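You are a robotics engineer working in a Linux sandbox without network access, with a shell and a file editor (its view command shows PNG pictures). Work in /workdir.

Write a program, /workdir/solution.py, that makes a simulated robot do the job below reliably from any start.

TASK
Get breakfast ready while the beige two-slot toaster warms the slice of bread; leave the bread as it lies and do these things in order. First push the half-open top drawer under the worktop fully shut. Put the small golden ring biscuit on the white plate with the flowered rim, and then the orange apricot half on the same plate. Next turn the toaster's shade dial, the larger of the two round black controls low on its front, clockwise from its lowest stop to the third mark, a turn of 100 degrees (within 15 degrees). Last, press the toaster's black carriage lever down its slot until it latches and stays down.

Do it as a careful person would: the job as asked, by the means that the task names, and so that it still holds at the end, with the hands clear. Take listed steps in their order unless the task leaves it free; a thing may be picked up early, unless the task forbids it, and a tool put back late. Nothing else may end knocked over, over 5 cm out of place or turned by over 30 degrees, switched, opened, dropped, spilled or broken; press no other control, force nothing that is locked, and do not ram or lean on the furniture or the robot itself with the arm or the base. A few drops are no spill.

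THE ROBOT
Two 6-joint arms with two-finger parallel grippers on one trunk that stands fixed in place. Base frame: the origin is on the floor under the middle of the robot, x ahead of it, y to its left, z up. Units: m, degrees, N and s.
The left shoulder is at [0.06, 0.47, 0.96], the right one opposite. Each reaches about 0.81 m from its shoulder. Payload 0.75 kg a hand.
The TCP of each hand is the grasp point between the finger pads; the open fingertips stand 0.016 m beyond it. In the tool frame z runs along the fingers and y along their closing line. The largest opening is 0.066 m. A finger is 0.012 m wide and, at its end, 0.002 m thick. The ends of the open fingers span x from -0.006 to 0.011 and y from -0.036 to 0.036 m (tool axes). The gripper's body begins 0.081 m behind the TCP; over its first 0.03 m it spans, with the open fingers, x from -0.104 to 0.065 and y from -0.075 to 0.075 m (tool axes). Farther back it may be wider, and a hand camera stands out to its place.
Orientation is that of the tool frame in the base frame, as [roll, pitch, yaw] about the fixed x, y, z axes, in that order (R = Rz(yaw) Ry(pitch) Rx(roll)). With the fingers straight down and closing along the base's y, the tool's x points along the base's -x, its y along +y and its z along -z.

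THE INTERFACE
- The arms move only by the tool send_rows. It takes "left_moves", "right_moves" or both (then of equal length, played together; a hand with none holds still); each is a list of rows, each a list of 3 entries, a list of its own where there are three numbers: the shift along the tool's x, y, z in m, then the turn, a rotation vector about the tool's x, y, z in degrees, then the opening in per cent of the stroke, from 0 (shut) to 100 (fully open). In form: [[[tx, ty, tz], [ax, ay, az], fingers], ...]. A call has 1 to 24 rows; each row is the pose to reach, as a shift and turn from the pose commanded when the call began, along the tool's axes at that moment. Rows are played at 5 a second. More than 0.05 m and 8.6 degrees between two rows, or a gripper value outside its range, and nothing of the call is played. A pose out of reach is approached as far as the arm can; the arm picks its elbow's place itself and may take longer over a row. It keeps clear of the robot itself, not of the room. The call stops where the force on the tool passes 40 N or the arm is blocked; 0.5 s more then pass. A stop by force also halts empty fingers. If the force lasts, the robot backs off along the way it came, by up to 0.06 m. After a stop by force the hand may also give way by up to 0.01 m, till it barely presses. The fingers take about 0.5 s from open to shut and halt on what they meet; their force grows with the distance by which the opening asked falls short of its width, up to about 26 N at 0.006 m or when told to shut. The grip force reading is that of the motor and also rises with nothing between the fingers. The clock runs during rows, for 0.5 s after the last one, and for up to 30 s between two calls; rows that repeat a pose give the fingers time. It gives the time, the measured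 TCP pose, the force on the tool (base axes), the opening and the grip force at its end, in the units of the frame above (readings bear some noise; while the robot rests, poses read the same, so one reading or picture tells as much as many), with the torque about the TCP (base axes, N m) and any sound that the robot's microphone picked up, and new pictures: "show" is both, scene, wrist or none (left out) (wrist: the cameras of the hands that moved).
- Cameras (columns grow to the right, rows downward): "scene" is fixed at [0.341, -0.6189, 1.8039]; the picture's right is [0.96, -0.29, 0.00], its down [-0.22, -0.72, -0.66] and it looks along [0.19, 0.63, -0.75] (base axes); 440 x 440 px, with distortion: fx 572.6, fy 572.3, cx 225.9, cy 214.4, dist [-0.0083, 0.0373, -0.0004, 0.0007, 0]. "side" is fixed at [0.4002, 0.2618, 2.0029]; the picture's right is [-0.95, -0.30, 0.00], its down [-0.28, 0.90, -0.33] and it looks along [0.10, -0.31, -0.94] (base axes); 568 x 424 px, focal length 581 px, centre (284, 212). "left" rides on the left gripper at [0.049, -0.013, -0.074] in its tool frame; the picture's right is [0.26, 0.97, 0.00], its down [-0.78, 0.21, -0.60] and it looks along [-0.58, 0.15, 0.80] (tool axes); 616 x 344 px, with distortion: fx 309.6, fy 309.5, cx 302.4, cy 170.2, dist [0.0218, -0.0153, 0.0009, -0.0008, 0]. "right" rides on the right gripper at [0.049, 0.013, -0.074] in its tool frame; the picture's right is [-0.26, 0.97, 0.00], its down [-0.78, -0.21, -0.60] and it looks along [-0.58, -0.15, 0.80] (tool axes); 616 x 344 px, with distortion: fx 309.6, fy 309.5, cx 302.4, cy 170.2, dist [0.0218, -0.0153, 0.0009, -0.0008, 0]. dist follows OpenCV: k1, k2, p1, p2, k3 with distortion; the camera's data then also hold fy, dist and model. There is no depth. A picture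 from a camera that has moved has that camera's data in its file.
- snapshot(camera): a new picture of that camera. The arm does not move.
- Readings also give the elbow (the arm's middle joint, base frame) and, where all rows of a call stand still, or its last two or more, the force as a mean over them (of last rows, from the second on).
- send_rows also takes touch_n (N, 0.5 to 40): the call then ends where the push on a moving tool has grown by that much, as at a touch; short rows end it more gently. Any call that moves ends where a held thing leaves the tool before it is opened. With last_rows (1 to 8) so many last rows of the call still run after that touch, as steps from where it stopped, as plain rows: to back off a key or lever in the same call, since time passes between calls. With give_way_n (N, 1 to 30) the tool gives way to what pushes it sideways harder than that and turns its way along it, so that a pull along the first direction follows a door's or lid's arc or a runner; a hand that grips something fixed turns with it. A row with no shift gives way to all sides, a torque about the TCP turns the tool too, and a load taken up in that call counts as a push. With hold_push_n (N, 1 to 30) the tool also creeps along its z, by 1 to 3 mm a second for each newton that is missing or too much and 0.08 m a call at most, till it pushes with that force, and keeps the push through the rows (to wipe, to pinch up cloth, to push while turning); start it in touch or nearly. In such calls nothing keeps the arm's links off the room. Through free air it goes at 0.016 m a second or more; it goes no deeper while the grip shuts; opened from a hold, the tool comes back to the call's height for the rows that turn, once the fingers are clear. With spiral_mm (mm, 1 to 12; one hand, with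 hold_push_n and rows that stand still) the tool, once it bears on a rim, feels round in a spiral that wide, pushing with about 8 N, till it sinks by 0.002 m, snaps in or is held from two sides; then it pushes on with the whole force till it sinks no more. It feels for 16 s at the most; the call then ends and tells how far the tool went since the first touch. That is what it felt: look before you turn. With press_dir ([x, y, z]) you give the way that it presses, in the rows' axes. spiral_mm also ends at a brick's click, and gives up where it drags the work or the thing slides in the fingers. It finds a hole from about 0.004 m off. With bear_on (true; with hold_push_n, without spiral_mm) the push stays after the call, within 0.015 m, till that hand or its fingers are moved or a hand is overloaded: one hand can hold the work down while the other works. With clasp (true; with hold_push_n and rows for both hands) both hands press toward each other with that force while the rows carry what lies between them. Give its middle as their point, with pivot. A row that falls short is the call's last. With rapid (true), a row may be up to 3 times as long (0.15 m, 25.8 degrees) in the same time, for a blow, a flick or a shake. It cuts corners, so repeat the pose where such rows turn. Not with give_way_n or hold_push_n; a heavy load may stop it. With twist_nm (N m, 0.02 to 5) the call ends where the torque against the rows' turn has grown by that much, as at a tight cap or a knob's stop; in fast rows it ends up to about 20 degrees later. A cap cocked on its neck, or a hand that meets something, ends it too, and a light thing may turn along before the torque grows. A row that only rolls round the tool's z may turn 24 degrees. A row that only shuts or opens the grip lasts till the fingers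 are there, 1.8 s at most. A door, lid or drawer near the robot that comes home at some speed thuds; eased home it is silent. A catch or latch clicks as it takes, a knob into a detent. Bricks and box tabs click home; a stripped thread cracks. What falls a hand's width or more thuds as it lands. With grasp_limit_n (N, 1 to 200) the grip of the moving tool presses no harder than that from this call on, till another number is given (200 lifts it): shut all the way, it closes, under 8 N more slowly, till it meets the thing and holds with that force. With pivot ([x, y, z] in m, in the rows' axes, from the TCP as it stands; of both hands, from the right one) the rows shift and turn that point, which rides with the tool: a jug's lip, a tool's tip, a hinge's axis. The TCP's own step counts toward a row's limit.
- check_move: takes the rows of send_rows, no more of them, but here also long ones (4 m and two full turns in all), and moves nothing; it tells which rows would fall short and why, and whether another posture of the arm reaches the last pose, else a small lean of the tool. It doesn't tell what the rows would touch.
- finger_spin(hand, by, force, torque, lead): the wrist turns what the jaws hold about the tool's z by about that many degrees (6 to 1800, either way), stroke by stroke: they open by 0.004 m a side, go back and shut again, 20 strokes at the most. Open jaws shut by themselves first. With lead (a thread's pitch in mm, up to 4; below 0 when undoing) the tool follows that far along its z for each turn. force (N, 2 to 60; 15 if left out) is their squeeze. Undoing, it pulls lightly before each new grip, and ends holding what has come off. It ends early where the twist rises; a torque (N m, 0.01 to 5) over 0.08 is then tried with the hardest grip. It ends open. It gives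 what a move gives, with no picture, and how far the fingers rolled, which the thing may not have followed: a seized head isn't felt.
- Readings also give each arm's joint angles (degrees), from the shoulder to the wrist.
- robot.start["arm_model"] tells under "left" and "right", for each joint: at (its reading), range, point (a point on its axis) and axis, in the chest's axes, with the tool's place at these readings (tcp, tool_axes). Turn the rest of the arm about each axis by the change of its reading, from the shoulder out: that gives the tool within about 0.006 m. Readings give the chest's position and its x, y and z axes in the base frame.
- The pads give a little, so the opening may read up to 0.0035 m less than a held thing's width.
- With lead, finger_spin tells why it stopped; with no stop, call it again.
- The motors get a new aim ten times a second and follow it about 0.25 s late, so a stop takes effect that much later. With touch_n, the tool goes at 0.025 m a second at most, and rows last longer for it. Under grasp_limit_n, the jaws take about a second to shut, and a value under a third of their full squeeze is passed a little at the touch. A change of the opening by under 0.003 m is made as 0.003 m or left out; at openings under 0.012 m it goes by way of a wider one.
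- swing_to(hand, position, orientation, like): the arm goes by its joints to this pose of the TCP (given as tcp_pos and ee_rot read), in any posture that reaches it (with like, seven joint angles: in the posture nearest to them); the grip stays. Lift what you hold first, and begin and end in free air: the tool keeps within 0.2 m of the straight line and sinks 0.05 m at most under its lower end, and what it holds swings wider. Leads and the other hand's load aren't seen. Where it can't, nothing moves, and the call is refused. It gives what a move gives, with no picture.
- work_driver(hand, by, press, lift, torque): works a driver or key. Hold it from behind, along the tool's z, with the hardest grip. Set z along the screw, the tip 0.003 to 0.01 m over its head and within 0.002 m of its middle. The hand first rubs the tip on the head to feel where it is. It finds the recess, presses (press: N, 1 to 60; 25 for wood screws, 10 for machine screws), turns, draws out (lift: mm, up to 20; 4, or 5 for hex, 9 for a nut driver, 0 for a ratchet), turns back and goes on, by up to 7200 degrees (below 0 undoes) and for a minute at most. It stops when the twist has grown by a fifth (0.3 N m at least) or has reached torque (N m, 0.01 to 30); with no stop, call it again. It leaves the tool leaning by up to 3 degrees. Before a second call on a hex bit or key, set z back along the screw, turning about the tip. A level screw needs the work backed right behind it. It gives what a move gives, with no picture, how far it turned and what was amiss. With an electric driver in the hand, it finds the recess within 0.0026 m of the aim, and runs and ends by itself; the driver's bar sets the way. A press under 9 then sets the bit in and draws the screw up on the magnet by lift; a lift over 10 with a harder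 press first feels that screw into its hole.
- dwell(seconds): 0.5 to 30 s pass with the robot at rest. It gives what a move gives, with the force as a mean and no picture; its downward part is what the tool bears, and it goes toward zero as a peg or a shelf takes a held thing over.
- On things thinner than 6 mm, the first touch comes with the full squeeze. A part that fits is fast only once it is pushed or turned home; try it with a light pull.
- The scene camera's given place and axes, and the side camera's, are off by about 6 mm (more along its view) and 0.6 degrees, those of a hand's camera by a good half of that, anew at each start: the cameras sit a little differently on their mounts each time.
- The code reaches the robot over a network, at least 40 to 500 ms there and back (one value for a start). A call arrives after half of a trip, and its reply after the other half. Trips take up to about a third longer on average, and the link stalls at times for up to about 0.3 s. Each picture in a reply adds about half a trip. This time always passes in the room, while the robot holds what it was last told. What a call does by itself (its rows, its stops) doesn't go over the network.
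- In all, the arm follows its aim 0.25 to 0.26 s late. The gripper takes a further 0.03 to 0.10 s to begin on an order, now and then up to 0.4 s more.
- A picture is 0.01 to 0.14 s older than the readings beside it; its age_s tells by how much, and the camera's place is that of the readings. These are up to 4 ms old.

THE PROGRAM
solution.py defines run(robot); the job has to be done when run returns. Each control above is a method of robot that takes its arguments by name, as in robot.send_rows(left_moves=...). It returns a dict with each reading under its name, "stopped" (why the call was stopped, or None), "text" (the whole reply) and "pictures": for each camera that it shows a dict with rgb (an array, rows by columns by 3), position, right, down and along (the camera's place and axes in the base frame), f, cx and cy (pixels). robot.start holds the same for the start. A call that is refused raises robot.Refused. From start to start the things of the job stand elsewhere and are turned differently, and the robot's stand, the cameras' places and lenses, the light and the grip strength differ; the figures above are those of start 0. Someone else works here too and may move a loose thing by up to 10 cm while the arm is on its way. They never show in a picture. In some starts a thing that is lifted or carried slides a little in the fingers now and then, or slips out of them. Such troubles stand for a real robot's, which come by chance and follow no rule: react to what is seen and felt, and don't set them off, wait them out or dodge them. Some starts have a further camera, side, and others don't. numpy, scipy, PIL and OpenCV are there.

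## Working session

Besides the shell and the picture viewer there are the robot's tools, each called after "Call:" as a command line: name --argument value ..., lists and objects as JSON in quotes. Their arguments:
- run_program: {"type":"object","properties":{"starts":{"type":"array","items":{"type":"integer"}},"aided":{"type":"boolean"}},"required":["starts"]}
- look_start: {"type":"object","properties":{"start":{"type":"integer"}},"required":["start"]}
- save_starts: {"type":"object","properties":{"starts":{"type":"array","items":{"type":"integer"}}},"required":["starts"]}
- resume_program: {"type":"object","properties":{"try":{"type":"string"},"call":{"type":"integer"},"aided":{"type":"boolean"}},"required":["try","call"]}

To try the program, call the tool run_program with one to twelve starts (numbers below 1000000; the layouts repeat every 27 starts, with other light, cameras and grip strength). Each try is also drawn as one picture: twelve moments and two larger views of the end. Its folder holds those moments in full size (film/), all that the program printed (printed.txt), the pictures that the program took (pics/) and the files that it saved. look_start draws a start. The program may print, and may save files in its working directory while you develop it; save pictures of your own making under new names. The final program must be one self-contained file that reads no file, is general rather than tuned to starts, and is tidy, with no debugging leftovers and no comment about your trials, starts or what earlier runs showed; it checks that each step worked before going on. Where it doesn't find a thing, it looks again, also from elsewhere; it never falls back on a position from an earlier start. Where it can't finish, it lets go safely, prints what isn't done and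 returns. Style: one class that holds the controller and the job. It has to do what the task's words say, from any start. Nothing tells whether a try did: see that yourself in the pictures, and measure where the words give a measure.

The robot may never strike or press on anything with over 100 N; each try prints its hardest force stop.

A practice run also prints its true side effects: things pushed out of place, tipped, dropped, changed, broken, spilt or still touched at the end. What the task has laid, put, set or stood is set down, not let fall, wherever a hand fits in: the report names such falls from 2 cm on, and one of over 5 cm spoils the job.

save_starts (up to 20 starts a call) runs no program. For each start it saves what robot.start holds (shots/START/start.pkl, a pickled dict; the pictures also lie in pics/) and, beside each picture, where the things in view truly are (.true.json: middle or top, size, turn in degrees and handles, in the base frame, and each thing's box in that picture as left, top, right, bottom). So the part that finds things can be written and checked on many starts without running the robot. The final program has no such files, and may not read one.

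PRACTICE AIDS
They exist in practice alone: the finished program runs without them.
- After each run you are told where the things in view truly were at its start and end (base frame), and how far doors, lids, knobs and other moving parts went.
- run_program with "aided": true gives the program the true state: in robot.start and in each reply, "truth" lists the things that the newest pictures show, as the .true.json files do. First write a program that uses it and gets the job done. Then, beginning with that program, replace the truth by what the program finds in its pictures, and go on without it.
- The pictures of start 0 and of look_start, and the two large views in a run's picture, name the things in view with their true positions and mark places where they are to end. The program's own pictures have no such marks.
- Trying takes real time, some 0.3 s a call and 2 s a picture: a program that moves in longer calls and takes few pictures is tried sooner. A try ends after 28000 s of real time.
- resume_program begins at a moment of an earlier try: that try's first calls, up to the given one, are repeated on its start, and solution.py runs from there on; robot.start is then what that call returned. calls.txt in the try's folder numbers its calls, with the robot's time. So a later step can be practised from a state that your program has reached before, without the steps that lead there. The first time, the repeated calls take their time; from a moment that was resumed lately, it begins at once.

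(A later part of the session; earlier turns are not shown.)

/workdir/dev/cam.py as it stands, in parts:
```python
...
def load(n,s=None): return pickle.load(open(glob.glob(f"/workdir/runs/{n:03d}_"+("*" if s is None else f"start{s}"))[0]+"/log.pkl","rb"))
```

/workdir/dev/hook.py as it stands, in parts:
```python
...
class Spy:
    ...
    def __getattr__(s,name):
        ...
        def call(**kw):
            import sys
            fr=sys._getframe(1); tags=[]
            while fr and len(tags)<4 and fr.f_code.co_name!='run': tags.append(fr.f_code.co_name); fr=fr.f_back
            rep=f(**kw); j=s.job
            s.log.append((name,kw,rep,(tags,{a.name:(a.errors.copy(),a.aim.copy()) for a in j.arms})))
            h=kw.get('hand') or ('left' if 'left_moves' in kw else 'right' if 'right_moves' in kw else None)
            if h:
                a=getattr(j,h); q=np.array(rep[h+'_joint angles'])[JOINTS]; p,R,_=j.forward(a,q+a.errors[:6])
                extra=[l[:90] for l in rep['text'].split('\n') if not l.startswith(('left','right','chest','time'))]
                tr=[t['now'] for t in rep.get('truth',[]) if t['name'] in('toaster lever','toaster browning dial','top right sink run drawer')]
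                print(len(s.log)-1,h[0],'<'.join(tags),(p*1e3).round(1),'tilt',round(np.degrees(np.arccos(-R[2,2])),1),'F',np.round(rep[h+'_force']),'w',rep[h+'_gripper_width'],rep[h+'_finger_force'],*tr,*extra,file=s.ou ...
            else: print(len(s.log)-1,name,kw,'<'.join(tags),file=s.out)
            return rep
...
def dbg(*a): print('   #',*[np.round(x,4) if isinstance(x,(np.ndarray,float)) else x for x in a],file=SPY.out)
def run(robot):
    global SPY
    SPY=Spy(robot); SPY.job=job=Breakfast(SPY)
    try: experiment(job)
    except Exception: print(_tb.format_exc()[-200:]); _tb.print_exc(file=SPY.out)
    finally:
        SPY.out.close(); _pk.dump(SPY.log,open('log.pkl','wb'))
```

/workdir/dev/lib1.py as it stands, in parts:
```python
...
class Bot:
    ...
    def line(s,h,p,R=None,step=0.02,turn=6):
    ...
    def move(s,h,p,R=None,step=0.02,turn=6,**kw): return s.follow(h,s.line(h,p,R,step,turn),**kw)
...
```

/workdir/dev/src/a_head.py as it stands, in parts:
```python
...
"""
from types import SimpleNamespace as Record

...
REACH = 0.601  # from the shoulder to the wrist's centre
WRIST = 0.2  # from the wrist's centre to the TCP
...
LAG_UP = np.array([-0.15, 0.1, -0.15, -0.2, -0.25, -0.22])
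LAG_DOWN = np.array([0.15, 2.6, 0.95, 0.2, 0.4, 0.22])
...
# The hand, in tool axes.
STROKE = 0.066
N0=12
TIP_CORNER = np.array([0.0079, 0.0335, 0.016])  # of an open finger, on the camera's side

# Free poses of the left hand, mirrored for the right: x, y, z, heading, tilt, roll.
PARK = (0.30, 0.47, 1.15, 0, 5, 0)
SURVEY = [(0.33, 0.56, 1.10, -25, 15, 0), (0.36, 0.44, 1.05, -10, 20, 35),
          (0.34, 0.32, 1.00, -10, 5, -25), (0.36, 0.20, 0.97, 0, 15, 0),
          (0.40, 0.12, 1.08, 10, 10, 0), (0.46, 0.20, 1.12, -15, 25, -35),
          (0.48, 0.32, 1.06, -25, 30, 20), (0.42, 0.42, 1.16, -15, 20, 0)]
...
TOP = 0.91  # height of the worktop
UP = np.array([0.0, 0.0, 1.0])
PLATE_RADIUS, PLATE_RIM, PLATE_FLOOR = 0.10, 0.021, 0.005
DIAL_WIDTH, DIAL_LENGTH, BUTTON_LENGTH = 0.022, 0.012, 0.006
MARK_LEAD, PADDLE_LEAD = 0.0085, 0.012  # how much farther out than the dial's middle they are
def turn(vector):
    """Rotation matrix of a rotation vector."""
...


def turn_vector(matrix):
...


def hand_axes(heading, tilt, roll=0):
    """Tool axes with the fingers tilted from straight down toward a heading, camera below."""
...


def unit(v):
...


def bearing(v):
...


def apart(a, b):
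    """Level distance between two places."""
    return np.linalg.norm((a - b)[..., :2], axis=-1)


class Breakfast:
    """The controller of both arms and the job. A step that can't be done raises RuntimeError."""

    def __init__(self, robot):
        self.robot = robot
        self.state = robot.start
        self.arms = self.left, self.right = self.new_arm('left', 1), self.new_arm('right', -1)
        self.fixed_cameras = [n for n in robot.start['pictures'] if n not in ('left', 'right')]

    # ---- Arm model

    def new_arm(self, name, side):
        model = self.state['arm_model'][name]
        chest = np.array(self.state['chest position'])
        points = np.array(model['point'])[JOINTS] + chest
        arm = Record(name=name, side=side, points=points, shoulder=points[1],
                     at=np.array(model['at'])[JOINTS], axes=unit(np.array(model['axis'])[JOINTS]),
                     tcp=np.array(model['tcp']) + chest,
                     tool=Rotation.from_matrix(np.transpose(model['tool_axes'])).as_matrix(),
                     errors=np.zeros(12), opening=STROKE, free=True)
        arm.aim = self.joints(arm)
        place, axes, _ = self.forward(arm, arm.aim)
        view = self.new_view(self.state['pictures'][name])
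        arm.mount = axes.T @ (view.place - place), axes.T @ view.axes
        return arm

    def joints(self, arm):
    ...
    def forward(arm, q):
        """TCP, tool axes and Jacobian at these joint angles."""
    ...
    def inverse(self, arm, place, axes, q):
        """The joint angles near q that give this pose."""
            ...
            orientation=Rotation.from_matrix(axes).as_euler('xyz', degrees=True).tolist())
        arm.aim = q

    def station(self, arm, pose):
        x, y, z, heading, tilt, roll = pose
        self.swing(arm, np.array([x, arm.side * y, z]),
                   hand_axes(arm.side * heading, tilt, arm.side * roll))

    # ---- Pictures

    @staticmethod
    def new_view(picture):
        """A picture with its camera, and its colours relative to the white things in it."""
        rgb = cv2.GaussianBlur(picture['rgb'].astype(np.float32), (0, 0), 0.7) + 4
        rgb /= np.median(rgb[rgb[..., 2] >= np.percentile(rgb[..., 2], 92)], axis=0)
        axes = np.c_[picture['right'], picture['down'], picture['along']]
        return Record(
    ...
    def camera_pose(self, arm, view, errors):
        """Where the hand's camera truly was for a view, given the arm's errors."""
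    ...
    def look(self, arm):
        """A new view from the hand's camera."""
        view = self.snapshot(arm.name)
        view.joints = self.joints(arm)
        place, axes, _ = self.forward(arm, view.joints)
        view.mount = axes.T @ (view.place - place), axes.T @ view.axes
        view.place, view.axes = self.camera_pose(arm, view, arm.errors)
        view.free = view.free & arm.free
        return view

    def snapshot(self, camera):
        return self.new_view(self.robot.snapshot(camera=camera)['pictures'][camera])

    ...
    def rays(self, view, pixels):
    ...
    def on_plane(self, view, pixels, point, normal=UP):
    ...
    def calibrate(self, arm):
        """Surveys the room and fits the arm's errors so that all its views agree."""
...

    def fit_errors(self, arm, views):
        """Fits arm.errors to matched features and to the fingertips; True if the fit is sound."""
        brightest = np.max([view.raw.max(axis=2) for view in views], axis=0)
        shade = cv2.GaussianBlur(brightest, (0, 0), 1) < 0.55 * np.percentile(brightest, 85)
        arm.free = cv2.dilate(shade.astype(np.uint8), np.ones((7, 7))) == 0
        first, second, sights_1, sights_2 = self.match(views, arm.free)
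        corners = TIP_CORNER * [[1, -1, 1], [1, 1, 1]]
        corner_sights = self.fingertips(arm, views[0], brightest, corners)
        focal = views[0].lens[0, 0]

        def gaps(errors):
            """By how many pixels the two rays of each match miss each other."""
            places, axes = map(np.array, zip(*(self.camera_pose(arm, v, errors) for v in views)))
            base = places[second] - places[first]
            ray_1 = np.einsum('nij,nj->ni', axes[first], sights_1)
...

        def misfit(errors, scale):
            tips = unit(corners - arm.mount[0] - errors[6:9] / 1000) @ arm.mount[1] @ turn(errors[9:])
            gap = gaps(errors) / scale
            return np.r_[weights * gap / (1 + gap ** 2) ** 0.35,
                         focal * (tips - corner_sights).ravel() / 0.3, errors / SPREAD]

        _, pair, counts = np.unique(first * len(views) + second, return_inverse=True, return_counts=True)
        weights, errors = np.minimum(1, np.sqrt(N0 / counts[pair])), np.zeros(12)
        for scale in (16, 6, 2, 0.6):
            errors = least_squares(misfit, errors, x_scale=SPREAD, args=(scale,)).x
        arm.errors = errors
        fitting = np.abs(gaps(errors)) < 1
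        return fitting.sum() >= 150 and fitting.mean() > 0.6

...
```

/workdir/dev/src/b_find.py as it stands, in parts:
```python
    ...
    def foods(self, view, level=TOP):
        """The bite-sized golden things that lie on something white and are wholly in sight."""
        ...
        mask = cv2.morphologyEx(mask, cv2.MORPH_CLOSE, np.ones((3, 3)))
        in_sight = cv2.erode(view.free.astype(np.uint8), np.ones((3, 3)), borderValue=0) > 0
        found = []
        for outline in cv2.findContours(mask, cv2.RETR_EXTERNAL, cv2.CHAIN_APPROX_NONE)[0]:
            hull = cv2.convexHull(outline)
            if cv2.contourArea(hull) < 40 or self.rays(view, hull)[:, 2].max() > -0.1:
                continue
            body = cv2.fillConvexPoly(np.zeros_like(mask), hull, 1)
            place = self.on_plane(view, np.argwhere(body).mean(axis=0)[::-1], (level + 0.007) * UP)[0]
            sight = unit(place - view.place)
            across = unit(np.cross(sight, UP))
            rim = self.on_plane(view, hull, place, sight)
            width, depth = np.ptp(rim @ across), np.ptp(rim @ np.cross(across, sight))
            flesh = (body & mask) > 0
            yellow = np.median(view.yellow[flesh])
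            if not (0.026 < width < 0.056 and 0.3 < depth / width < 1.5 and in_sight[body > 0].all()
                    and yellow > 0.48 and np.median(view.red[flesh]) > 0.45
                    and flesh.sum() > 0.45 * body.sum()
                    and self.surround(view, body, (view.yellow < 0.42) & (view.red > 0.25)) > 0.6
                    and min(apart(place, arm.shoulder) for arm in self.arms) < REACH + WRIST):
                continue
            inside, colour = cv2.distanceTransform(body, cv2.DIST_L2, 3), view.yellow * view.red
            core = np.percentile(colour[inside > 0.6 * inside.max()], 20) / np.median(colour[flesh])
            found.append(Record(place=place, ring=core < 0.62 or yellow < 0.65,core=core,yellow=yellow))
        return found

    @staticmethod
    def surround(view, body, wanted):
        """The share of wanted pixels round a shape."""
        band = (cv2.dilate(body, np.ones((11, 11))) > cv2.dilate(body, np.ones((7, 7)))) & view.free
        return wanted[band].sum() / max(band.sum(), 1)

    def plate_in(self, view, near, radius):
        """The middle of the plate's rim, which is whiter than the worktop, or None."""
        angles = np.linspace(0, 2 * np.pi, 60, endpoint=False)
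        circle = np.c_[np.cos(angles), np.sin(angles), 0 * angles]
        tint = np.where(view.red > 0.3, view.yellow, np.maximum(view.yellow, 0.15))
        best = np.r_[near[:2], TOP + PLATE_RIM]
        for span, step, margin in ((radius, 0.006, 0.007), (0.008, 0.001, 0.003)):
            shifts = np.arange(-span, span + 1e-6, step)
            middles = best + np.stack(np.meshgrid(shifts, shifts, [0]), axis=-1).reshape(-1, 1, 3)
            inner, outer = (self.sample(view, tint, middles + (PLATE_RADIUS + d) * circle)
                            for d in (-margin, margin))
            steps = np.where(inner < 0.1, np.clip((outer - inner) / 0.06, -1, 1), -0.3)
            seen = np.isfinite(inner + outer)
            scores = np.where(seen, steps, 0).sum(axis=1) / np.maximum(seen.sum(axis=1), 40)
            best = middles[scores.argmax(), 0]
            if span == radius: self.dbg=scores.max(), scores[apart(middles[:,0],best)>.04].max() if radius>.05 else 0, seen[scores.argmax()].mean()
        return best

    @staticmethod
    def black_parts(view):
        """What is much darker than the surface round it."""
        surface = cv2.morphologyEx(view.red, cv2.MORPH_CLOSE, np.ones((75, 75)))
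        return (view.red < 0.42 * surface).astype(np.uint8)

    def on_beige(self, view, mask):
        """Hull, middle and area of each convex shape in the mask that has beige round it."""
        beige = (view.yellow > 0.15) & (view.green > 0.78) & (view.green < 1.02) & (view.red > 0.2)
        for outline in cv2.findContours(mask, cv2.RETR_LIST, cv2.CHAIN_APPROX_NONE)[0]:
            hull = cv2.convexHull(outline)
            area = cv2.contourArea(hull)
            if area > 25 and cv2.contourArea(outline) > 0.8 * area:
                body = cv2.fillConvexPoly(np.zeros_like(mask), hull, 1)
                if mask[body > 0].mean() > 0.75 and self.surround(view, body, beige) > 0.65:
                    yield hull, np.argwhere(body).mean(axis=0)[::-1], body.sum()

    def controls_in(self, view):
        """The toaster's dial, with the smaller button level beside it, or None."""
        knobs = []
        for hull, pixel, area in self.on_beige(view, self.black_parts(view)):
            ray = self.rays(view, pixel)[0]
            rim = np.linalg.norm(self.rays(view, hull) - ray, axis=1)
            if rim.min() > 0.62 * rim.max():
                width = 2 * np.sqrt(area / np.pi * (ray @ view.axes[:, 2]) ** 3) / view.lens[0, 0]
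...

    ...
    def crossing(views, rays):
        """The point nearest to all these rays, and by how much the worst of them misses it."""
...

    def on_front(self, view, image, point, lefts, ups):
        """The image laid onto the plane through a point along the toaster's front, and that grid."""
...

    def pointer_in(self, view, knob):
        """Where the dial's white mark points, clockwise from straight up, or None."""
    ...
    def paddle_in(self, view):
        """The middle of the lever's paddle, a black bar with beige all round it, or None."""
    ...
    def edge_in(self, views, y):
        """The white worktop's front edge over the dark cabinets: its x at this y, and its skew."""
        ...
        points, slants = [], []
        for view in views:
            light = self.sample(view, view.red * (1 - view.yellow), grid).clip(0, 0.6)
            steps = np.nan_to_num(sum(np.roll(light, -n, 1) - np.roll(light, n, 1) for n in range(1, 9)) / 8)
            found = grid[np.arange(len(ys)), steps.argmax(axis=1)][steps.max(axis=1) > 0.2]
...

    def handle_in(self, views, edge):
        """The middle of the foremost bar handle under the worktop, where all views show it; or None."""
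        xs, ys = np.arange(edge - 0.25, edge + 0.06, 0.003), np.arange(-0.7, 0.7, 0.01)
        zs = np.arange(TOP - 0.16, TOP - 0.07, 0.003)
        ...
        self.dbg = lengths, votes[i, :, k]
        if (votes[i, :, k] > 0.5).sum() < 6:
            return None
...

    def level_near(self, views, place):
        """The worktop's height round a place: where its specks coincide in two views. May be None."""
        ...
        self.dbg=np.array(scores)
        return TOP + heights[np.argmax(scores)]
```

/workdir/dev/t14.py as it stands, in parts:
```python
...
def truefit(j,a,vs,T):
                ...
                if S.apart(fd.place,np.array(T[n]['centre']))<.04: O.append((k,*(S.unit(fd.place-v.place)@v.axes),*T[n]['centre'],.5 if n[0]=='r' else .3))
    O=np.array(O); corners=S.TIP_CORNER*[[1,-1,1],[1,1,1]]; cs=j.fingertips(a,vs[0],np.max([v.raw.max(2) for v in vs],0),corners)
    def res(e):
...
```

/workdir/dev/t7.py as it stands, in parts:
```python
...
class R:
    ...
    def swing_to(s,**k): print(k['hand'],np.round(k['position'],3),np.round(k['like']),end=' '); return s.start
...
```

View /workdir/dev/a.png

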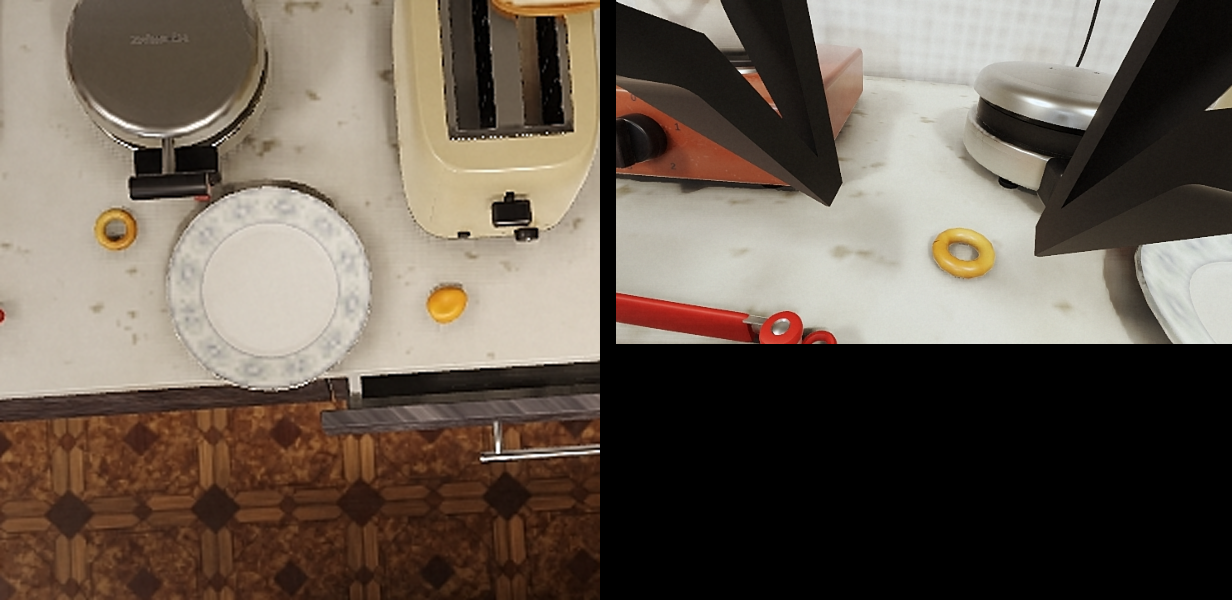

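```bash
cd /workdir/dev; python3 - <<'E'
p='src/a_head.py'; s=open(p).read()
s=s.replace('''STROKE = 0.066
N0=12
TIP_CORNER = np.array([0.0079, 0.0335, 0.016])  # of an open finger, on the camera's side
''','''STROKE = 0.066
TIP = np.array([0.0079, 0.0, 0.016])  # the fingertips' corner on the camera's side
FINGER = np.vstack([np.linspace(start, end, 8)[1:] for start, end in (  # edges, from the pad's plane
    (TIP, (0.027, 0, -0.05)), (TIP, (0.027, 0.029, -0.05)), ((-0.005, 0, 0.016), (-0.025, 0.029, -0.05)))])
BODY = np.array([(0.066, 0.023, -0.072), (0.02, 0.075, -0.081), (-0.104, 0.021, -0.096)])
GENTLE, FIRM = 4, 15  # N, the grips for food and for the dial
''')
s=s.replace('''PLATE_RADIUS, PLATE_RIM, PLATE_FLOOR = 0.10, 0.021, 0.005
''','''AHEAD = np.array([1.0, 0.0, 0.0])
PLATE_RADIUS, PLATE_WELL, PLATE_RIM, PLATE_FLOOR = 0.10, 0.063, 0.021, 0.005
BISCUIT, APRICOT = 'ring biscuit', 'apricot half'
MIDDLE = {BISCUIT: 0.005, APRICOT: 0.0085}  # how high their middles lie
SHADE = 100  # the dial's turn from its lowest stop
''')
s=s.replace("N0 / counts","12 / counts").replace("corners = TIP_CORNER * [[1, -1, 1], [1, 1, 1]]","corners = TIP + [[0, -0.0335, 0], [0, 0.0335, 0]]")
s=s.replace('''not in ('left', 'right')]
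''','''not in ('left', 'right')]
        self.plate = self.toaster = None
''')
s=s.replace("errors=np.zeros(12), opening=STROKE, free=True)","errors=np.zeros(12), opening=STROKE, free=True, parked=True, load=None)")
s=s.replace('''def apart(a, b):''','''def toward(heading):
    return turn([0, 0, heading]) @ AHEAD


def apart(a, b):''')
a=s.index('    @staticmethod\n    def reaches'); b=s.index('    # ---- Pictures')
s=s[:a]+'''    @staticmethod
    def excess(arm, place, axes):
        """The way by which this pose lies beyond the arm's reach."""
        stretch = place - WRIST * axes[:, 2] - arm.shoulder
        return unit(stretch) * max(0, np.linalg.norm(stretch) - REACH)

    def solve(self, arm, place, axes, q):
        """The joint readings near q at which the tool truly has this pose, drawn into reach."""
        offsets = arm.errors[:6]
        return self.inverse(arm, place - self.excess(arm, place, axes), axes, q + offsets) - offsets

    def pose(self, arm):
        """Where the tool truly is."""
        return self.forward(arm, self.joints(arm) + arm.errors[:6])[:2]

    # ---- Motion

    def swing(self, arm, place, axes):
        """A long move through free air, by the joints, with the wrist unflipped."""
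        waist = arm.axes[0, 2] * bearing(place - arm.shoulder)
        q = (self.solve(arm, place, axes, np.array([waist, 10, 80, 0, 40, 0])) + 180) % 360 - 180
        if abs(q[3]) > 90:
            q[3:] = q[3] - 180 * np.sign(q[3]), -q[4], q[5] - 180 * np.sign(q[5])
        q = self.solve(arm, place, axes, q)
        place, axes, _ = self.forward(arm, q)
        self.state = self.robot.swing_to(
            hand=arm.name, position=place.tolist(), like=np.insert(q, 2, 0).tolist(),
            orientation=Rotation.from_matrix(axes).as_euler('xyz', degrees=True).tolist())
        if self.state['stopped']:
            self.resume(arm)
            raise RuntimeError(f'the {arm.name} arm met something on its way')
        arm.aim, arm.parked = q, False

    def station(self, arm, pose):
        x, y, z, heading, tilt, roll = pose
        self.swing(arm, np.array([x, arm.side * y, z]),
                   hand_axes(arm.side * heading, tilt, arm.side * roll))

    def resume(self, arm):
        """Takes up the aim at which the robot holds an arm after a stop."""
        arm.aim = self.joints(arm) - (LAG_UP + LAG_DOWN) / 2

    def play(self, arm, aims, **options):
        """Sends joint aims as rows. False if the robot stopped on the way."""
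        steps = []
        for last, aim in zip([arm.aim] + aims, aims):
            (a, a_axes, _), (b, b_axes, _) = self.forward(arm, last), self.forward(arm, aim)
            count = max(np.linalg.norm(b - a) / 0.04, np.linalg.norm(turn_vector(a_axes.T @ b_axes)) / 7)
            steps += list(np.linspace(last, aim, int(count) + 2)[1:])
        for first in range(0, len(steps), 24):
            origin, frame, _ = self.forward(arm, arm.aim)
            rows = []
            for arm.aim in steps[first:first + 24]:
                place, axes, _ = self.forward(arm, arm.aim)
                rows.append([((place - origin) @ frame).tolist(), turn_vector(frame.T @ axes).tolist(),
                             min(100, 100 * arm.opening / STROKE)])
            self.state = self.robot.send_rows(**{arm.name + '_moves': rows}, **options)
            if self.state['stopped']:
                self.resume(arm)
                return False
        return True

    def follow(self, arm, poses):
        """Leads the tool through these poses, aiming beyond each joint's lag."""
        q = rest = self.joints(arm)
        lag, aims = np.clip(q - arm.aim, LAG_UP - 0.3, LAG_DOWN + 0.3), []
        for place, axes in poses:
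            q = self.solve(arm, place, axes, q)
            moving = np.abs(q - rest) > 0.1
            lag = np.where(moving, np.where(q > rest, LAG_UP, LAG_DOWN), lag)
            rest = np.where(moving, q, rest)
            aims.append(q - lag)
        return self.play(arm, aims + aims[-1:])

    def glide(self, arm, place, axes=None, step=0.02):
        """A straight move."""
        start, start_axes = self.pose(arm)
        spin = np.zeros(3) if axes is None else turn_vector(axes @ start_axes.T)
        count = max(np.linalg.norm(place - start) / step, np.linalg.norm(spin) / 6)
        return self.follow(arm, [(start + share * (place - start), turn(share * spin) @ start_axes)
                                 for share in np.linspace(0, 1, int(count) + 2)[1:]])

    def shift(self, arm, way, step=0.02):
        return self.glide(arm, self.pose(arm)[0] + way, step=step)

    def press(self, arm, way, stride, most_lag):
        """Pushes along a way, a stride at a time, keeping to its line. True at a click."""
        start, axes = self.pose(arm)
        length, way = np.linalg.norm(way), unit(way)
        for _ in range(int(3 * length / stride)):
            q = self.joints(arm)
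            gone = (self.pose(arm)[0] - start) @ way
            lag = (self.forward(arm, arm.aim)[0] - self.forward(arm, q)[0]) @ way
            if gone > length or lag > most_lag:
                break
            moved = self.play(arm, [arm.aim + self.solve(arm, start + (gone + stride) * way, axes, q) - q])
            if 'click' in self.state.get('heard', ''):
                return True
            if not moved:
                break
        return False

    def fingers(self, arm, opening, force=FIRM):
        """Opens or shuts the grip, and gives the opening that it came to."""
        arm.opening = min(opening, STROKE)
        self.play(arm, [arm.aim] * 3, grasp_limit_n=force)
        return self.width(arm)

    def width(self, arm):
        return self.state[arm.name + '_gripper_width']

    def park(self, arm):
        """Draws the hand back from whatever it is at, and out of the cameras' way."""
        if not arm.parked:
            place, axes = self.pose(arm)
            back = -0.08 * toward(bearing(axes[:, 2]))
            self.shift(arm, back + 0.04 * UP if place[2] > TOP else 2 * back)
            if arm.opening < STROKE:
                self.fingers(arm, STROKE)
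            self.station(arm, PARK)
            arm.parked = True

'''+s[b:]
s=s.replace('''        """A new view from the hand's camera."""
''','''        """A new view from the hand's camera, once the arm has settled."""
        self.state = self.robot.dwell(seconds=0.5)
''')
s=s.replace('''    def snapshot(self, camera):''','''    def look_at(self, arm, target, heading, distance, steepness, tilt, aside=0):
        """A view of a place from this far off and this many degrees above it."""
        axes = hand_axes(heading, tilt)
        camera = target - distance * turn([0, 0, heading]) @ turn([0, steepness, 0]) @ AHEAD
        place = camera + aside * axes[:, 1] - axes @ arm.mount[0]
        if np.linalg.norm(place - self.pose(arm)[0]) < 0.15:
            self.glide(arm, place, axes, step=0.03)
        else:
            self.swing(arm, place, axes)
        return self.look(arm)

    def snapshot(self, camera):''')
a=s.index('        for view in views:\n            view.place, view.axes = self.camera_pose(arm, view, arm.errors)\n            view.free = arm.free'); b=s.index('    def fit_errors')
s=s[:a]+'''        arm.survey = self.placed(arm, views)
        arm.edge, skew = self.edge_in(views, arm.shoulder[1])
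        arm.errors[0] += skew * arm.axes[0, 2]
        self.placed(arm, views)
        self.station(arm, PARK)
        arm.parked = True

    def placed(self, arm, views):
        """The views, with their cameras put where the arm's errors say."""
        for view in views:
            view.place, view.axes = self.camera_pose(arm, view, arm.errors)
            view.free = arm.free
        return views

'''+s[b:]
open(p,'w').write(s)

p='src/b_find.py'; s=open(p).read()
s=s.replace('''            place = self.on_plane(view, np.argwhere(body).mean(axis=0)[::-1], (level + 0.007) * UP)[0]
''','''            pixel = np.argwhere(body).mean(axis=0)[::-1]
            place = self.on_plane(view, pixel, (level + 0.007) * UP)[0]
''')
s=s.replace('''            found.append(Record(place=place, ring=core < 0.62 or yellow < 0.65,core=core,yellow=yellow))
''','''            kind = BISCUIT if core < 0.62 or yellow < 0.65 else APRICOT
            found.append(Record(kind=kind, place=self.on_plane(view, pixel, (level + MIDDLE[kind]) * UP)[0]))
''')
s=s.replace('''            if span == radius: self.dbg=scores.max(), scores[apart(middles[:,0],best)>.04].max() if radius>.05 else 0, seen[scores.argmax()].mean()
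        return best''','''            if span == radius and scores.max() < 0.55:
                return None
        return best''')
a=s.index('    def controls_in'); b=s.index('    def on_front')
s=s[:a]+'''    def knobs_in(self, view):
        """Round black things on beige, each with its ray and its width as an angle."""
        knobs = []
        for hull, pixel, area in self.on_beige(view, self.black_parts(view)):
            ray = self.rays(view, pixel)[0]
            rim = np.linalg.norm(self.rays(view, hull) - ray, axis=1)
            if rim.min() > 0.62 * rim.max():
                width = 2 * np.sqrt(area / np.pi * (ray @ view.axes[:, 2]) ** 3) / view.lens[0, 0]
                knobs.append(Record(pixel=pixel, ray=ray, width=width))
        return knobs

    def controls_in(self, view):
        """Rays to the toaster's dial and to the smaller button level beside it, or None."""
        for dial, button in permutations(self.knobs_in(view), 2):
            distance = DIAL_WIDTH / dial.width
            beside = (button.ray - dial.ray) * distance
            if (1.4 < dial.width / button.width < 2.6 and 0.03 < np.linalg.norm(beside) < 0.08
                    and abs(beside[2]) < 0.025 and abs(view.place[2] + distance * dial.ray[2] - TOP - 0.04) < 0.05):
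                return dial.ray, button.ray
        return None

    def toaster_in(self, views):
        """The dial's middle and the way into the toaster's front, from two views or more; or None."""
        seen = [(view.place, *rays) for view in views if (rays := self.controls_in(view))]
        while len(seen) > 1:
            places, to_dial, to_button = np.swapaxes(seen, 0, 1)
            (dial, misses), (button, _) = crossing(places, to_dial), crossing(places, to_button)
            if misses.max() > 0.003:
                del seen[misses.argmax()]
            elif (to_dial @ to_dial.T).min() > np.cos(np.radians(12)):
                break
            else:
                inward = AHEAD
                for _ in range(3):
                    inward = np.cross(button - (DIAL_LENGTH - BUTTON_LENGTH) / 2 * inward - dial, UP)
                    inward = unit(inward) * np.sign(inward[0])
                return Record(dial=dial, inward=inward)
        return None

'''+s[b:]
import re
s=re.sub(r'\n +self\.dbg ?=.*','',s)
s=s.replace("        return TOP + heights[np.argmax(scores)]","        return TOP + heights[np.argmax(scores)] if max(scores) > 0.15 else None")
open(p,'w').write(s)
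p='src/a_head.py'; s=open(p).read()
s=s.replace('from types import','from itertools import permutations, product\nfrom types import')
s=s.replace('''class Breakfast:''','''def crossing(places, rays):
    """The point nearest to all these rays, and by how much each misses it."""
    across = np.eye(3) - np.einsum('ni,nj->nij', rays, rays)
    point = np.linalg.lstsq(across.sum(0), np.einsum('nij,nj->i', across, places), rcond=None)[0]
    return point, np.linalg.norm(np.einsum('nij,nj->ni', across, point - places), axis=1)


class Breakfast:''')
open(p,'w').write(s)
E
cat > src/c_job.py <<'E'

    # ---- The drawer

    def find_drawer(self):
        """The arm that sees a handle stand out from under the worktop, and that handle."""
        for attempt in range(3):
            for arm in (self.right, self.left):
                views = arm.survey if attempt == 0 else self.survey(arm, SURVEY[1:7], attempt)
                handle = self.handle_in(views, arm.edge - 0.25, arm.edge - 0.015)
                if handle is not None:
                    return arm, handle
        raise RuntimeError('no open drawer is in sight')

    def survey(self, arm, poses, variant):
        views = []
        for pose in poses:
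            self.station(arm, np.add(pose, variant * np.array([-0.02, 0.02, 0.02, 5, 4, 8])))
            views.append(self.look(arm))
        self.station(arm, PARK)
        arm.parked = True
        return views

    def shut_drawer(self):
        """Pushes the drawer's front with the shut fingers, just above its handle."""
        arm, handle = self.find_drawer()
        for _ in range(3):
            axes = hand_axes(-10 * arm.side, 72)
            place = np.array([handle[0] - 0.02, handle[1], TOP - 0.082])
            self.swing(arm, place - 0.1 * AHEAD + 0.04 * UP, axes)
            self.fingers(arm, 0)
            self.glide(arm, place, axes)
            home = self.press(arm, (arm.edge + 0.045 - place[0]) * AHEAD, 0.007, 0.02)
            self.park(arm)
            views = self.survey(arm, SURVEY[2:6], 0)
            now = self.handle_in(views, handle[0] - 0.02, arm.edge + 0.04)
            if now is not None:
                handle = now
            if home and (now is None or now[0] > arm.edge - 0.015):
                return
        raise RuntimeError('the drawer does not click shut')

    # ---- The food

    def overview(self, kind):
        """Roughly finds the plate and a food, by the fixed cameras or else by the hands'.

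        Gives the food's place, and the places of other food.
        """
        def views():
            for camera in self.fixed_cameras:
                yield self.snapshot(camera)
            for arm, variant in product(self.arms, (0, 1)):
                yield from self.survey(arm, SURVEY[4:], variant)

        plate, food, others = None, None, []
        for view in views():
            if plate is None:
                plate = self.plate_in(view, (self.left.edge + 0.12) * AHEAD, 0.35)
            if food is None:
                seen = self.foods(view)
                food = next((f.place for f in seen if f.kind == kind), None)
                others = [f.place for f in seen if f.kind != kind]
            if plate is not None and food is not None:
                self.plate = plate
                return food, others
        raise RuntimeError(f'the {"plate" if plate is None else kind} is not in sight')

    def clearance(self, arm, place, axes, opening):
        """How far the hand keeps from the worktop, the plate's rim and the toaster's controls."""
        half = np.vstack([BODY, FINGER + [0, opening / 2, 0]])
        points = place + np.stack([half, half * [1, -1, 1]], axis=1) @ axes.T
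        body, heights, out = points[:len(BODY)], points[..., 2] - TOP, apart(points, self.plate)
        worktop = np.maximum(arm.edge - body[..., 0], body[..., 2] - TOP)
        rim = np.maximum(out - PLATE_RADIUS, heights - np.interp(
            out, [PLATE_WELL, PLATE_RADIUS], [PLATE_FLOOR, PLATE_RIM]))[out > PLATE_WELL]
        local = points - self.toaster.dial
        toaster = np.maximum(-local @ self.toaster.inward - np.where(heights > 0.1, 0.025, 0.008),
                             np.abs(local @ np.cross(UP, self.toaster.inward) - 0.03) - 0.08)
        return min(worktop.min(), rim.min(), toaster.min())

    def stance(self, arm, spot, opening):
        """The hand's best pose with its fingertips down round a spot, and its clearance there."""
        best = Record(merit=-1, gap=-1)
        for swerve, tilt in product(range(-30, 31, 10), range(35, 68, 2)):
            heading = bearing(spot - arm.shoulder) + swerve
            axes = hand_axes(heading, tilt)
            place = spot + np.interp(tilt, [35, 60], [0.001, 0.007]) * toward(heading) - axes @ TIP
            if not self.excess(arm, place + 0.02 * UP, axes).any():
                gap = self.clearance(arm, place, axes, opening)
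                merit = min(gap, 0.015) - 0.0001 * (tilt + abs(swerve))
                if merit > best.merit:
                    best = Record(place=place, axes=axes, gap=gap, merit=merit)
        return best

    def plate_stance(self, arm, origin, others, opening):
        """The best stance in the plate's well, clear of other food and near where this one comes from."""
        stances = [Record(merit=-1, gap=-1)]
        for radius, heading in product((0.032, 0.044), range(0, 360, 20)):
            spot = np.r_[self.plate[:2], TOP + PLATE_FLOOR] + radius * toward(heading)
            if all(apart(spot, other) > 0.057 for other in others):
                stances.append(self.stance(arm, spot, opening))
                stances[-1].merit -= 0.3 * radius + 0.1 * apart(spot, origin)
        return max(stances, key=lambda stance: stance.merit)

    def relay_stance(self, arm, opening):
        """The best stance at a spot beside the plate from which the other hand can take the food."""
        other = self.left if arm is self.right else self.right
        stances = [Record(merit=-1, gap=-1)]
        for inset, aside in product((0.033, 0.045), np.arange(0.1, 0.2, 0.01)):
            spot = np.array([other.edge + inset, self.plate[1] + arm.side * aside, TOP])
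            if apart(spot, self.plate) > PLATE_RADIUS + 0.04:
                mine, theirs = self.stance(arm, spot, opening), self.stance(other, spot, STROKE)
                mine.gap, mine.merit = min(mine.gap, theirs.gap), min(mine.merit, theirs.merit)
                stances.append(mine)
        return max(stances, key=lambda stance: stance.merit)

    def sight_plate(self, arm):
        """Finds the plate exactly with this arm's camera."""
        for swerve in (0, 15, -15):
            heading = bearing(self.plate - arm.shoulder) + swerve
            plate = self.plate_in(self.look_at(arm, self.plate, heading, 0.3, 42, 25), self.plate, 0.12)
            if plate is not None:
                return plate
        return None

    def sight_food(self, arm, kind, rough):
        """The food's exact place on the surface under it, from two views side by side; or None."""
        heading = bearing(rough - arm.shoulder)
        views = [self.look_at(arm, rough, heading, 0.2, 45, 28, aside) for aside in (-0.05, 0.05)]
        level = self.level_near(views, rough) or TOP
        seen = [food.place for view in views for food in self.foods(view, level)
                if food.kind == kind and apart(food.place, rough) < 0.13]
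        if not seen or apart(seen[0], seen[-1]) > 0.01:
            return None
        return np.r_[np.mean(seen, axis=0)[:2], level]

    def pick(self, arm, food, stance):
        """Takes the food by its sides. False if it is no longer there, or not held."""
        sink = (food[2] - TOP - 0.001) * UP
        place, axes = stance.place + sink, stance.axes
        self.glide(arm, place - 0.03 * axes[:, 2] + 0.03 * UP, axes)
        seen = [other.place - food for other in self.foods(self.look(arm), food[2])]
        miss = min(seen, key=np.linalg.norm, default=np.ones(3))
        across = miss @ axes[:, 1]
        if abs(across) > 0.007 or np.linalg.norm(miss[:2]) > 0.018:
            return False
        place = place + across * axes[:, 1]
        if not (self.glide(arm, place + 0.012 * UP, axes, 0.012) and self.glide(arm, place, axes, 0.004)):
            return False
        width = self.fingers(arm, 0, GENTLE)
        if width < 0.024:
            self.fingers(arm, STROKE)
            return False
        arm.load = Record(width=width, sink=sink)
        return True

    def holds(self, arm):
        return self.width(arm) > 0.6 * arm.load.width

    def put(self, arm, stance, lift):
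        """Carries the food low to a stance and sets it down there."""
        place = stance.place + arm.load.sink + max(0, 0.003 - stance.gap) * UP
        if self.shift(arm, lift * UP, 0.01) and self.holds(arm):
            if self.glide(arm, np.r_[place[:2], self.pose(arm)[0][2]], stance.axes, 0.015):
                self.glide(arm, place, stance.axes, 0.006)
        self.let_go(arm)

    def let_go(self, arm):
        self.fingers(arm, arm.load.width + 0.014, GENTLE)
        arm.load = None
        self.shift(arm, 0.035 * UP - 0.01 * self.pose(arm)[1][:, 2], 0.01)

    def move_food(self, arm, kind, rough, others):
        """One try to bring the food onto the plate, or nearer. False if this arm can't get at it."""
        ahead = toward(bearing(rough - arm.shoulder))
        if self.stance(arm, np.r_[rough[:2], TOP] - 0.015 * ahead, STROKE).gap < 0:
            return False
        plate = self.sight_plate(arm)
        if plate is None:
            return True
        bias, self.plate = (plate - self.plate) * [1, 1, 0], plate
        food = self.sight_food(arm, kind, rough + bias)
        if food is None:
            return True
        grasp = self.stance(arm, np.r_[food[:2], TOP], STROKE)
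        if grasp.gap < 0.004:
            return False
        goal, lift = self.plate_stance(arm, food, [other + bias for other in others], 0.056), 0.03
        if goal.gap < -0.002:
            relay = self.relay_stance(arm, 0.056)
            if relay.gap > 0.008:
                goal, lift = relay, 0.015
            elif goal.gap < -0.012:
                raise RuntimeError(f'neither arm can bring the {kind} to the plate')
        if self.pick(arm, food, grasp):
            self.put(arm, goal, lift)
        return True

    def serve(self, kind):
        """Puts a food on the plate, by way of the other hand if need be."""
        for _ in range(10):
            rough, others = self.overview(kind)
            if apart(rough, self.plate) < PLATE_WELL:
                return
            for arm in sorted(self.arms, key=lambda arm: apart(arm.shoulder, self.plate)):
                tried = self.move_food(arm, kind, rough, others)
                self.park(arm)
                if tried:
                    break
        raise RuntimeError(f'the {kind} did not get onto the plate')

    # ---- The toaster

    def find_toaster(self):
        """Roughly finds the toaster's controls, and so the arm that is to work them."""
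        for attempt in range(3):
            for arm in (self.right, self.left):
                self.toaster = self.toaster_in(arm.survey if attempt == 0 else self.survey(arm, SURVEY[3:], attempt))
                if self.toaster:
                    return min(self.arms, key=lambda arm: apart(arm.shoulder, self.toaster.dial))
        raise RuntimeError('the toaster is not in sight')

    def front_view(self, arm, swerve, steepness, height=0.05):
        front = self.toaster.dial + 0.02 * np.cross(UP, self.toaster.inward) + height * UP
        return self.look_at(arm, front, bearing(self.toaster.inward) + swerve, 0.23, steepness, 42)

    def sight_toaster(self, arm):
        """Finds the toaster's controls exactly, from close by."""
        for steepness in (15, 22, 10):
            toaster = self.toaster_in([self.front_view(arm, -arm.side * swerve, steepness)
                                       for swerve in (25, 10, -5)])
            if toaster:
                self.toaster = toaster
                return
        raise RuntimeError("the toaster's controls are not in sight")

    def dial_pose(self, standoff, roll=0):
        """The pose with the fingertips round the dial, drawn back and rolled about the dial's axis."""
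        inward, spin = self.toaster.inward, turn(roll * self.toaster.inward)
        return (self.toaster.dial + spin @ (0.006 * UP - (0.013 + standoff) * inward),
                spin @ hand_axes(bearing(inward), 57))

    def read_dial(self, arm):
        """Faces the dial from close by, takes its place anew and gives where its mark points."""
        for standoff in (0.04, 0.06, 0.05):
            self.glide(arm, *self.dial_pose(standoff))
            view = self.look(arm)
            for knob in self.knobs_in(view):
                place = self.on_plane(view, knob.pixel, self.toaster.dial, self.toaster.inward)[0]
                if np.linalg.norm(place - self.toaster.dial) < 0.015:
                    self.toaster.dial = place
                    angle = self.pointer_in(view, knob)
                    if angle is not None:
                        return (angle + 55) % 360 - 55
            self.sight_toaster(arm)
        raise RuntimeError("the dial's mark cannot be seen")

    def set_dial(self):
        """Turns the dial in short strokes, reading its mark after each."""
        arm = self.toaster_arm
        self.sight_toaster(arm)
        self.swing(arm, *self.dial_pose(0.08))
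        for _ in range(9):
            missing = SHADE - self.read_dial(arm)
            if abs(missing) < 5:
                return
            stroke = missing / np.ceil(abs(missing) / 40)
            rolls = np.linspace(-stroke / 2, stroke / 2, 9) + 0.08 * abs(stroke) * arm.side
            self.fingers(arm, 2 * DIAL_WIDTH)
            self.glide(arm, *self.dial_pose(0.02, rolls[0]))
            if self.glide(arm, *self.dial_pose(0, rolls[0]), step=0.006):
                if self.fingers(arm, 0, FIRM) > 0.7 * DIAL_WIDTH:
                    self.follow(arm, [self.dial_pose(0, roll) for roll in rolls[1:]])
                self.fingers(arm, 2 * DIAL_WIDTH)
            self.shift(arm, -0.025 * self.toaster.inward, 0.01)
            self.fingers(arm, STROKE)
        raise RuntimeError('the dial does not come to its mark')

    def sight_paddle(self, arm):
        for swerve, steepness in ((0, 5), (12, 12), (-10, 0), (20, 5)):
            paddle = self.paddle_in(self.front_view(arm, -arm.side * swerve, steepness, 0.08))
            if paddle is not None:
                return paddle
        raise RuntimeError('the lever is not in sight')

    def press_lever(self):
        """Pushes the paddle down with the shut fingertips till it stays down."""
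        arm = self.toaster_arm
        raised = None
        for _ in range(4):
            self.sight_toaster(arm)
            paddle, inward = self.sight_paddle(arm), self.toaster.inward
            raised = paddle[2] if raised is None else raised
            if raised - paddle[2] > 0.055:
                return
            axes = hand_axes(bearing(inward) - 15 * arm.side, 62)
            place = paddle + 0.005 * inward + 0.022 * UP - axes @ TIP
            self.swing(arm, place - 0.08 * inward, axes)
            self.fingers(arm, 0)
            self.glide(arm, place, axes, 0.015)
            self.press(arm, -0.11 * UP, 0.007, 0.08)
            self.shift(arm, 0.012 * UP, 0.006)
            self.shift(arm, 0.02 * UP - 0.08 * inward)
            self.fingers(arm, STROKE)
        raise RuntimeError('the lever does not stay down')

    # ---- The job

    def prepare(self):
        for arm in self.arms:
            self.calibrate(arm)
        self.toaster_arm = self.find_toaster()

    def clear_hands(self):
        for arm in self.arms:
            try:
                if arm.load:
                    self.let_go(arm)
                self.park(arm)
            except (RuntimeError, self.robot.Refused) as trouble:
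                print(f'The {arm.name} hand is not back in its place: {trouble}')

    def work(self):
        steps = {'shutting the drawer': self.shut_drawer,
                 'the biscuit onto the plate': lambda: self.serve(BISCUIT),
                 'the apricot onto the plate': lambda: self.serve(APRICOT),
                 'setting the dial': self.set_dial,
                 'pressing the lever': self.press_lever}
        try:
            self.prepare()
            for name in list(steps):
                steps[name]()
                del steps[name]
        except (RuntimeError, self.robot.Refused) as trouble:
            print(f'Stopped: {trouble}. Not done: {", ".join(steps)}.')
        self.clear_hands()
        if not steps:
            print('Breakfast is ready.')


def run(robot):
    Breakfast(robot).work()
E
python3 - <<'E'
p='/workdir/dev/src/b_find.py'; s=open(p).read()
s=s.replace('''    def handle_in(self, views, edge):
        """The middle of the foremost bar handle under the worktop, where all views show it; or None."""
        xs, ys = np.arange(edge - 0.25, edge + 0.06, 0.003), np.arange(-0.7, 0.7, 0.01)''','''    def handle_in(self, views, nearest, farthest):
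        """The middle of a bright bar just under the worktop that all views agree on, or None."""
        xs, ys = np.arange(nearest, farthest, 0.003), np.arange(-0.7, 0.7, 0.01)''').replace(".sum() < 6:",".sum() < 10:")
open(p,'w').write(s)
p='/workdir/dev/hook.py'; s=open(p).read()
s=s.replace('''def run(robot):
    global SPY
    SPY=Spy(robot); SPY.job=job=Breakfast(SPY)
''','''def _fmt(x):
    if isinstance(x,Record): return '{'+' '.join(k+'='+_fmt(v) for k,v in vars(x).items() if k in('kind','place','gap','dial','inward','name'))+(' h%.0f t%.0f'%(bearing(x.axes[:,2]),np.degrees(np.arccos(-x.axes[2,2]))) if hasattr(x,'gap') and hasattr(x,'axes') else '')+'}'
    if isinstance(x,(list,tuple)): return '['+' '.join(map(_fmt,x))+']'
    if isinstance(x,(np.ndarray,float)): return str(np.round(x,4))
    return str(x)
def _wrap(name):
    f=getattr(Breakfast,name)
    def g(s,*a,**k):
        import sys
        r=f(s,*a,**k)
        if sys._getframe(1).f_code.co_name not in('plate_stance','relay_stance'): print('   #',name,_fmt(r),*(['goal',(a[1]*1e3).round(1),'err',((s.pose(a[0])[0]-a[1])*1e3).round(1)] if name=='glide' else []),file=SPY.out)
        return r
    setattr(Breakfast,name,g)
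for _n in 'glide press handle_in edge_in toaster_in overview stance plate_stance relay_stance sight_plate sight_food level_near foods read_dial paddle_in pick'.split(): _wrap(_n)
def experiment(job): job.work()
def run(robot):
    global SPY
    SPY=Spy(robot); SPY.job=job=Breakfast(SPY)
''').replace("not l.startswith(('left','right','chest','time'))]","not l.startswith(('left','right','chest','time','stops so'))]\n                if rep['stopped']: extra=[rep['stopped'][:160]]")
s=s.replace("while fr and len(tags)<4 and fr.f_code.co_name!='run': tags.append(fr.f_code.co_name); fr=fr.f_back","while fr and fr.f_code.co_name not in('run','work'): tags+=[n for n in[fr.f_code.co_name] if n not in('g','play','follow','<lambda>','serve','move_food','prepare')]; fr=fr.f_back")
s=s.replace("else: print(len(s.log)-1,name,kw","elif name!='dwell': print(len(s.log)-1,name,kw")
open(p,'w').write(s)
E
cd /workdir; cat dev/src/*.py dev/hook.py > solution.py; python3 -c "import solution"; sed -i 's/S.TIP_CORNER\*\[\[1,-1,1\],\[1,1,1\]\]/S.TIP+[[0,-.0335,0],[0,.0335,0]]/' dev/t14.py
```

```text
(no output)
```

Call:
run_program --starts '[0]' --aided true

```text
start 0: the program ran to its end; ended at 297 s after 240 calls; force stops 0; side effects: none; picture: runs/012_start0/film.png
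truly, at the start (base frame, m): top right sink run drawer middle [0.732, -0.206, 0.778], slid to 0.09 (shut 0.0, open 0.475); ring biscuit middle [0.696, 0.261, 0.915], turned -159.0 degrees; floral plate middle [0.66, 0.1, 0.92], turned 90.0 degrees; apricot half middle [0.609, -0.094, 0.918], turned 25.0 degrees; toaster browning dial middle [0.692, -0.15, 0.948], turned to 0.0 degrees (shut 0.0, open 250.0); toaster lever middle [0.801, -0.12, 1.036], slid to -0.0 (shut 0.0, open 0.076); tongs middle [0.635, 0.506, 0.925], turned 90.0 degrees
truly, at the end (base frame, m): top right sink run drawer middle [0.822, -0.206, 0.778], slid to 0.0 (shut 0.0, open 0.475); ring biscuit middle [0.696, 0.261, 0.915], turned -159.0 degrees; floral plate middle [0.66, 0.1, 0.92], turned 90.0 degrees; apricot half middle [0.609, -0.094, 0.918], turned 25.0 degrees; toaster browning dial middle [0.692, -0.15, 0.948], turned to 0.0 degrees (shut 0.0, open 250.0); toaster lever middle [0.801, -0.12, 1.036], slid to -0.0 (shut 0.0, open 0.076); tongs middle [0.635, 0.506, 0.925], turned 90.0 degrees
truly, parts that move: top right sink run drawer slides from 0 (shut) to 475 (open) mm: 90 at the start, 0 to 90 on the way, 0 at the end; toaster browning dial turns from 0 (shut) to 250 (open) degrees: 0 at the start, 0 to 0 on the way, 0 at the end; toaster lever slides from 0 (shut) to 76 (open) mm: -0 at the start, -0 to -0 on the way, -0 at the end; right hot plate heat dial turns from 210 (shut) to 0 (open) degrees: 210 at the start, 210 to 210 on the way, 210 at the end; waffle iron switch slides from 0 (shut) to 14 (open) mm: -0 at the start, -0 to -0 on the way, -0 at the end; toaster cancel button slides from 0 (shut) to 2 (open) mm: -0 at the start, -0 to -0 on the way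, -0 at the end; waffle iron lid turns from 0 (shut) to 102 (open) degrees: -0 at the start, -0 to -0 on the way, -0 at the end; blender speed dial turns from 0 (shut) to 120 (open) degrees: 0 at the start, 0 to 0 on the way, 0 at the end
Stopped: the ring biscuit did not get onto the plate. Not done: the biscuit onto the plate, the apricot onto the plate, setting the dial, pressing the lever.
```

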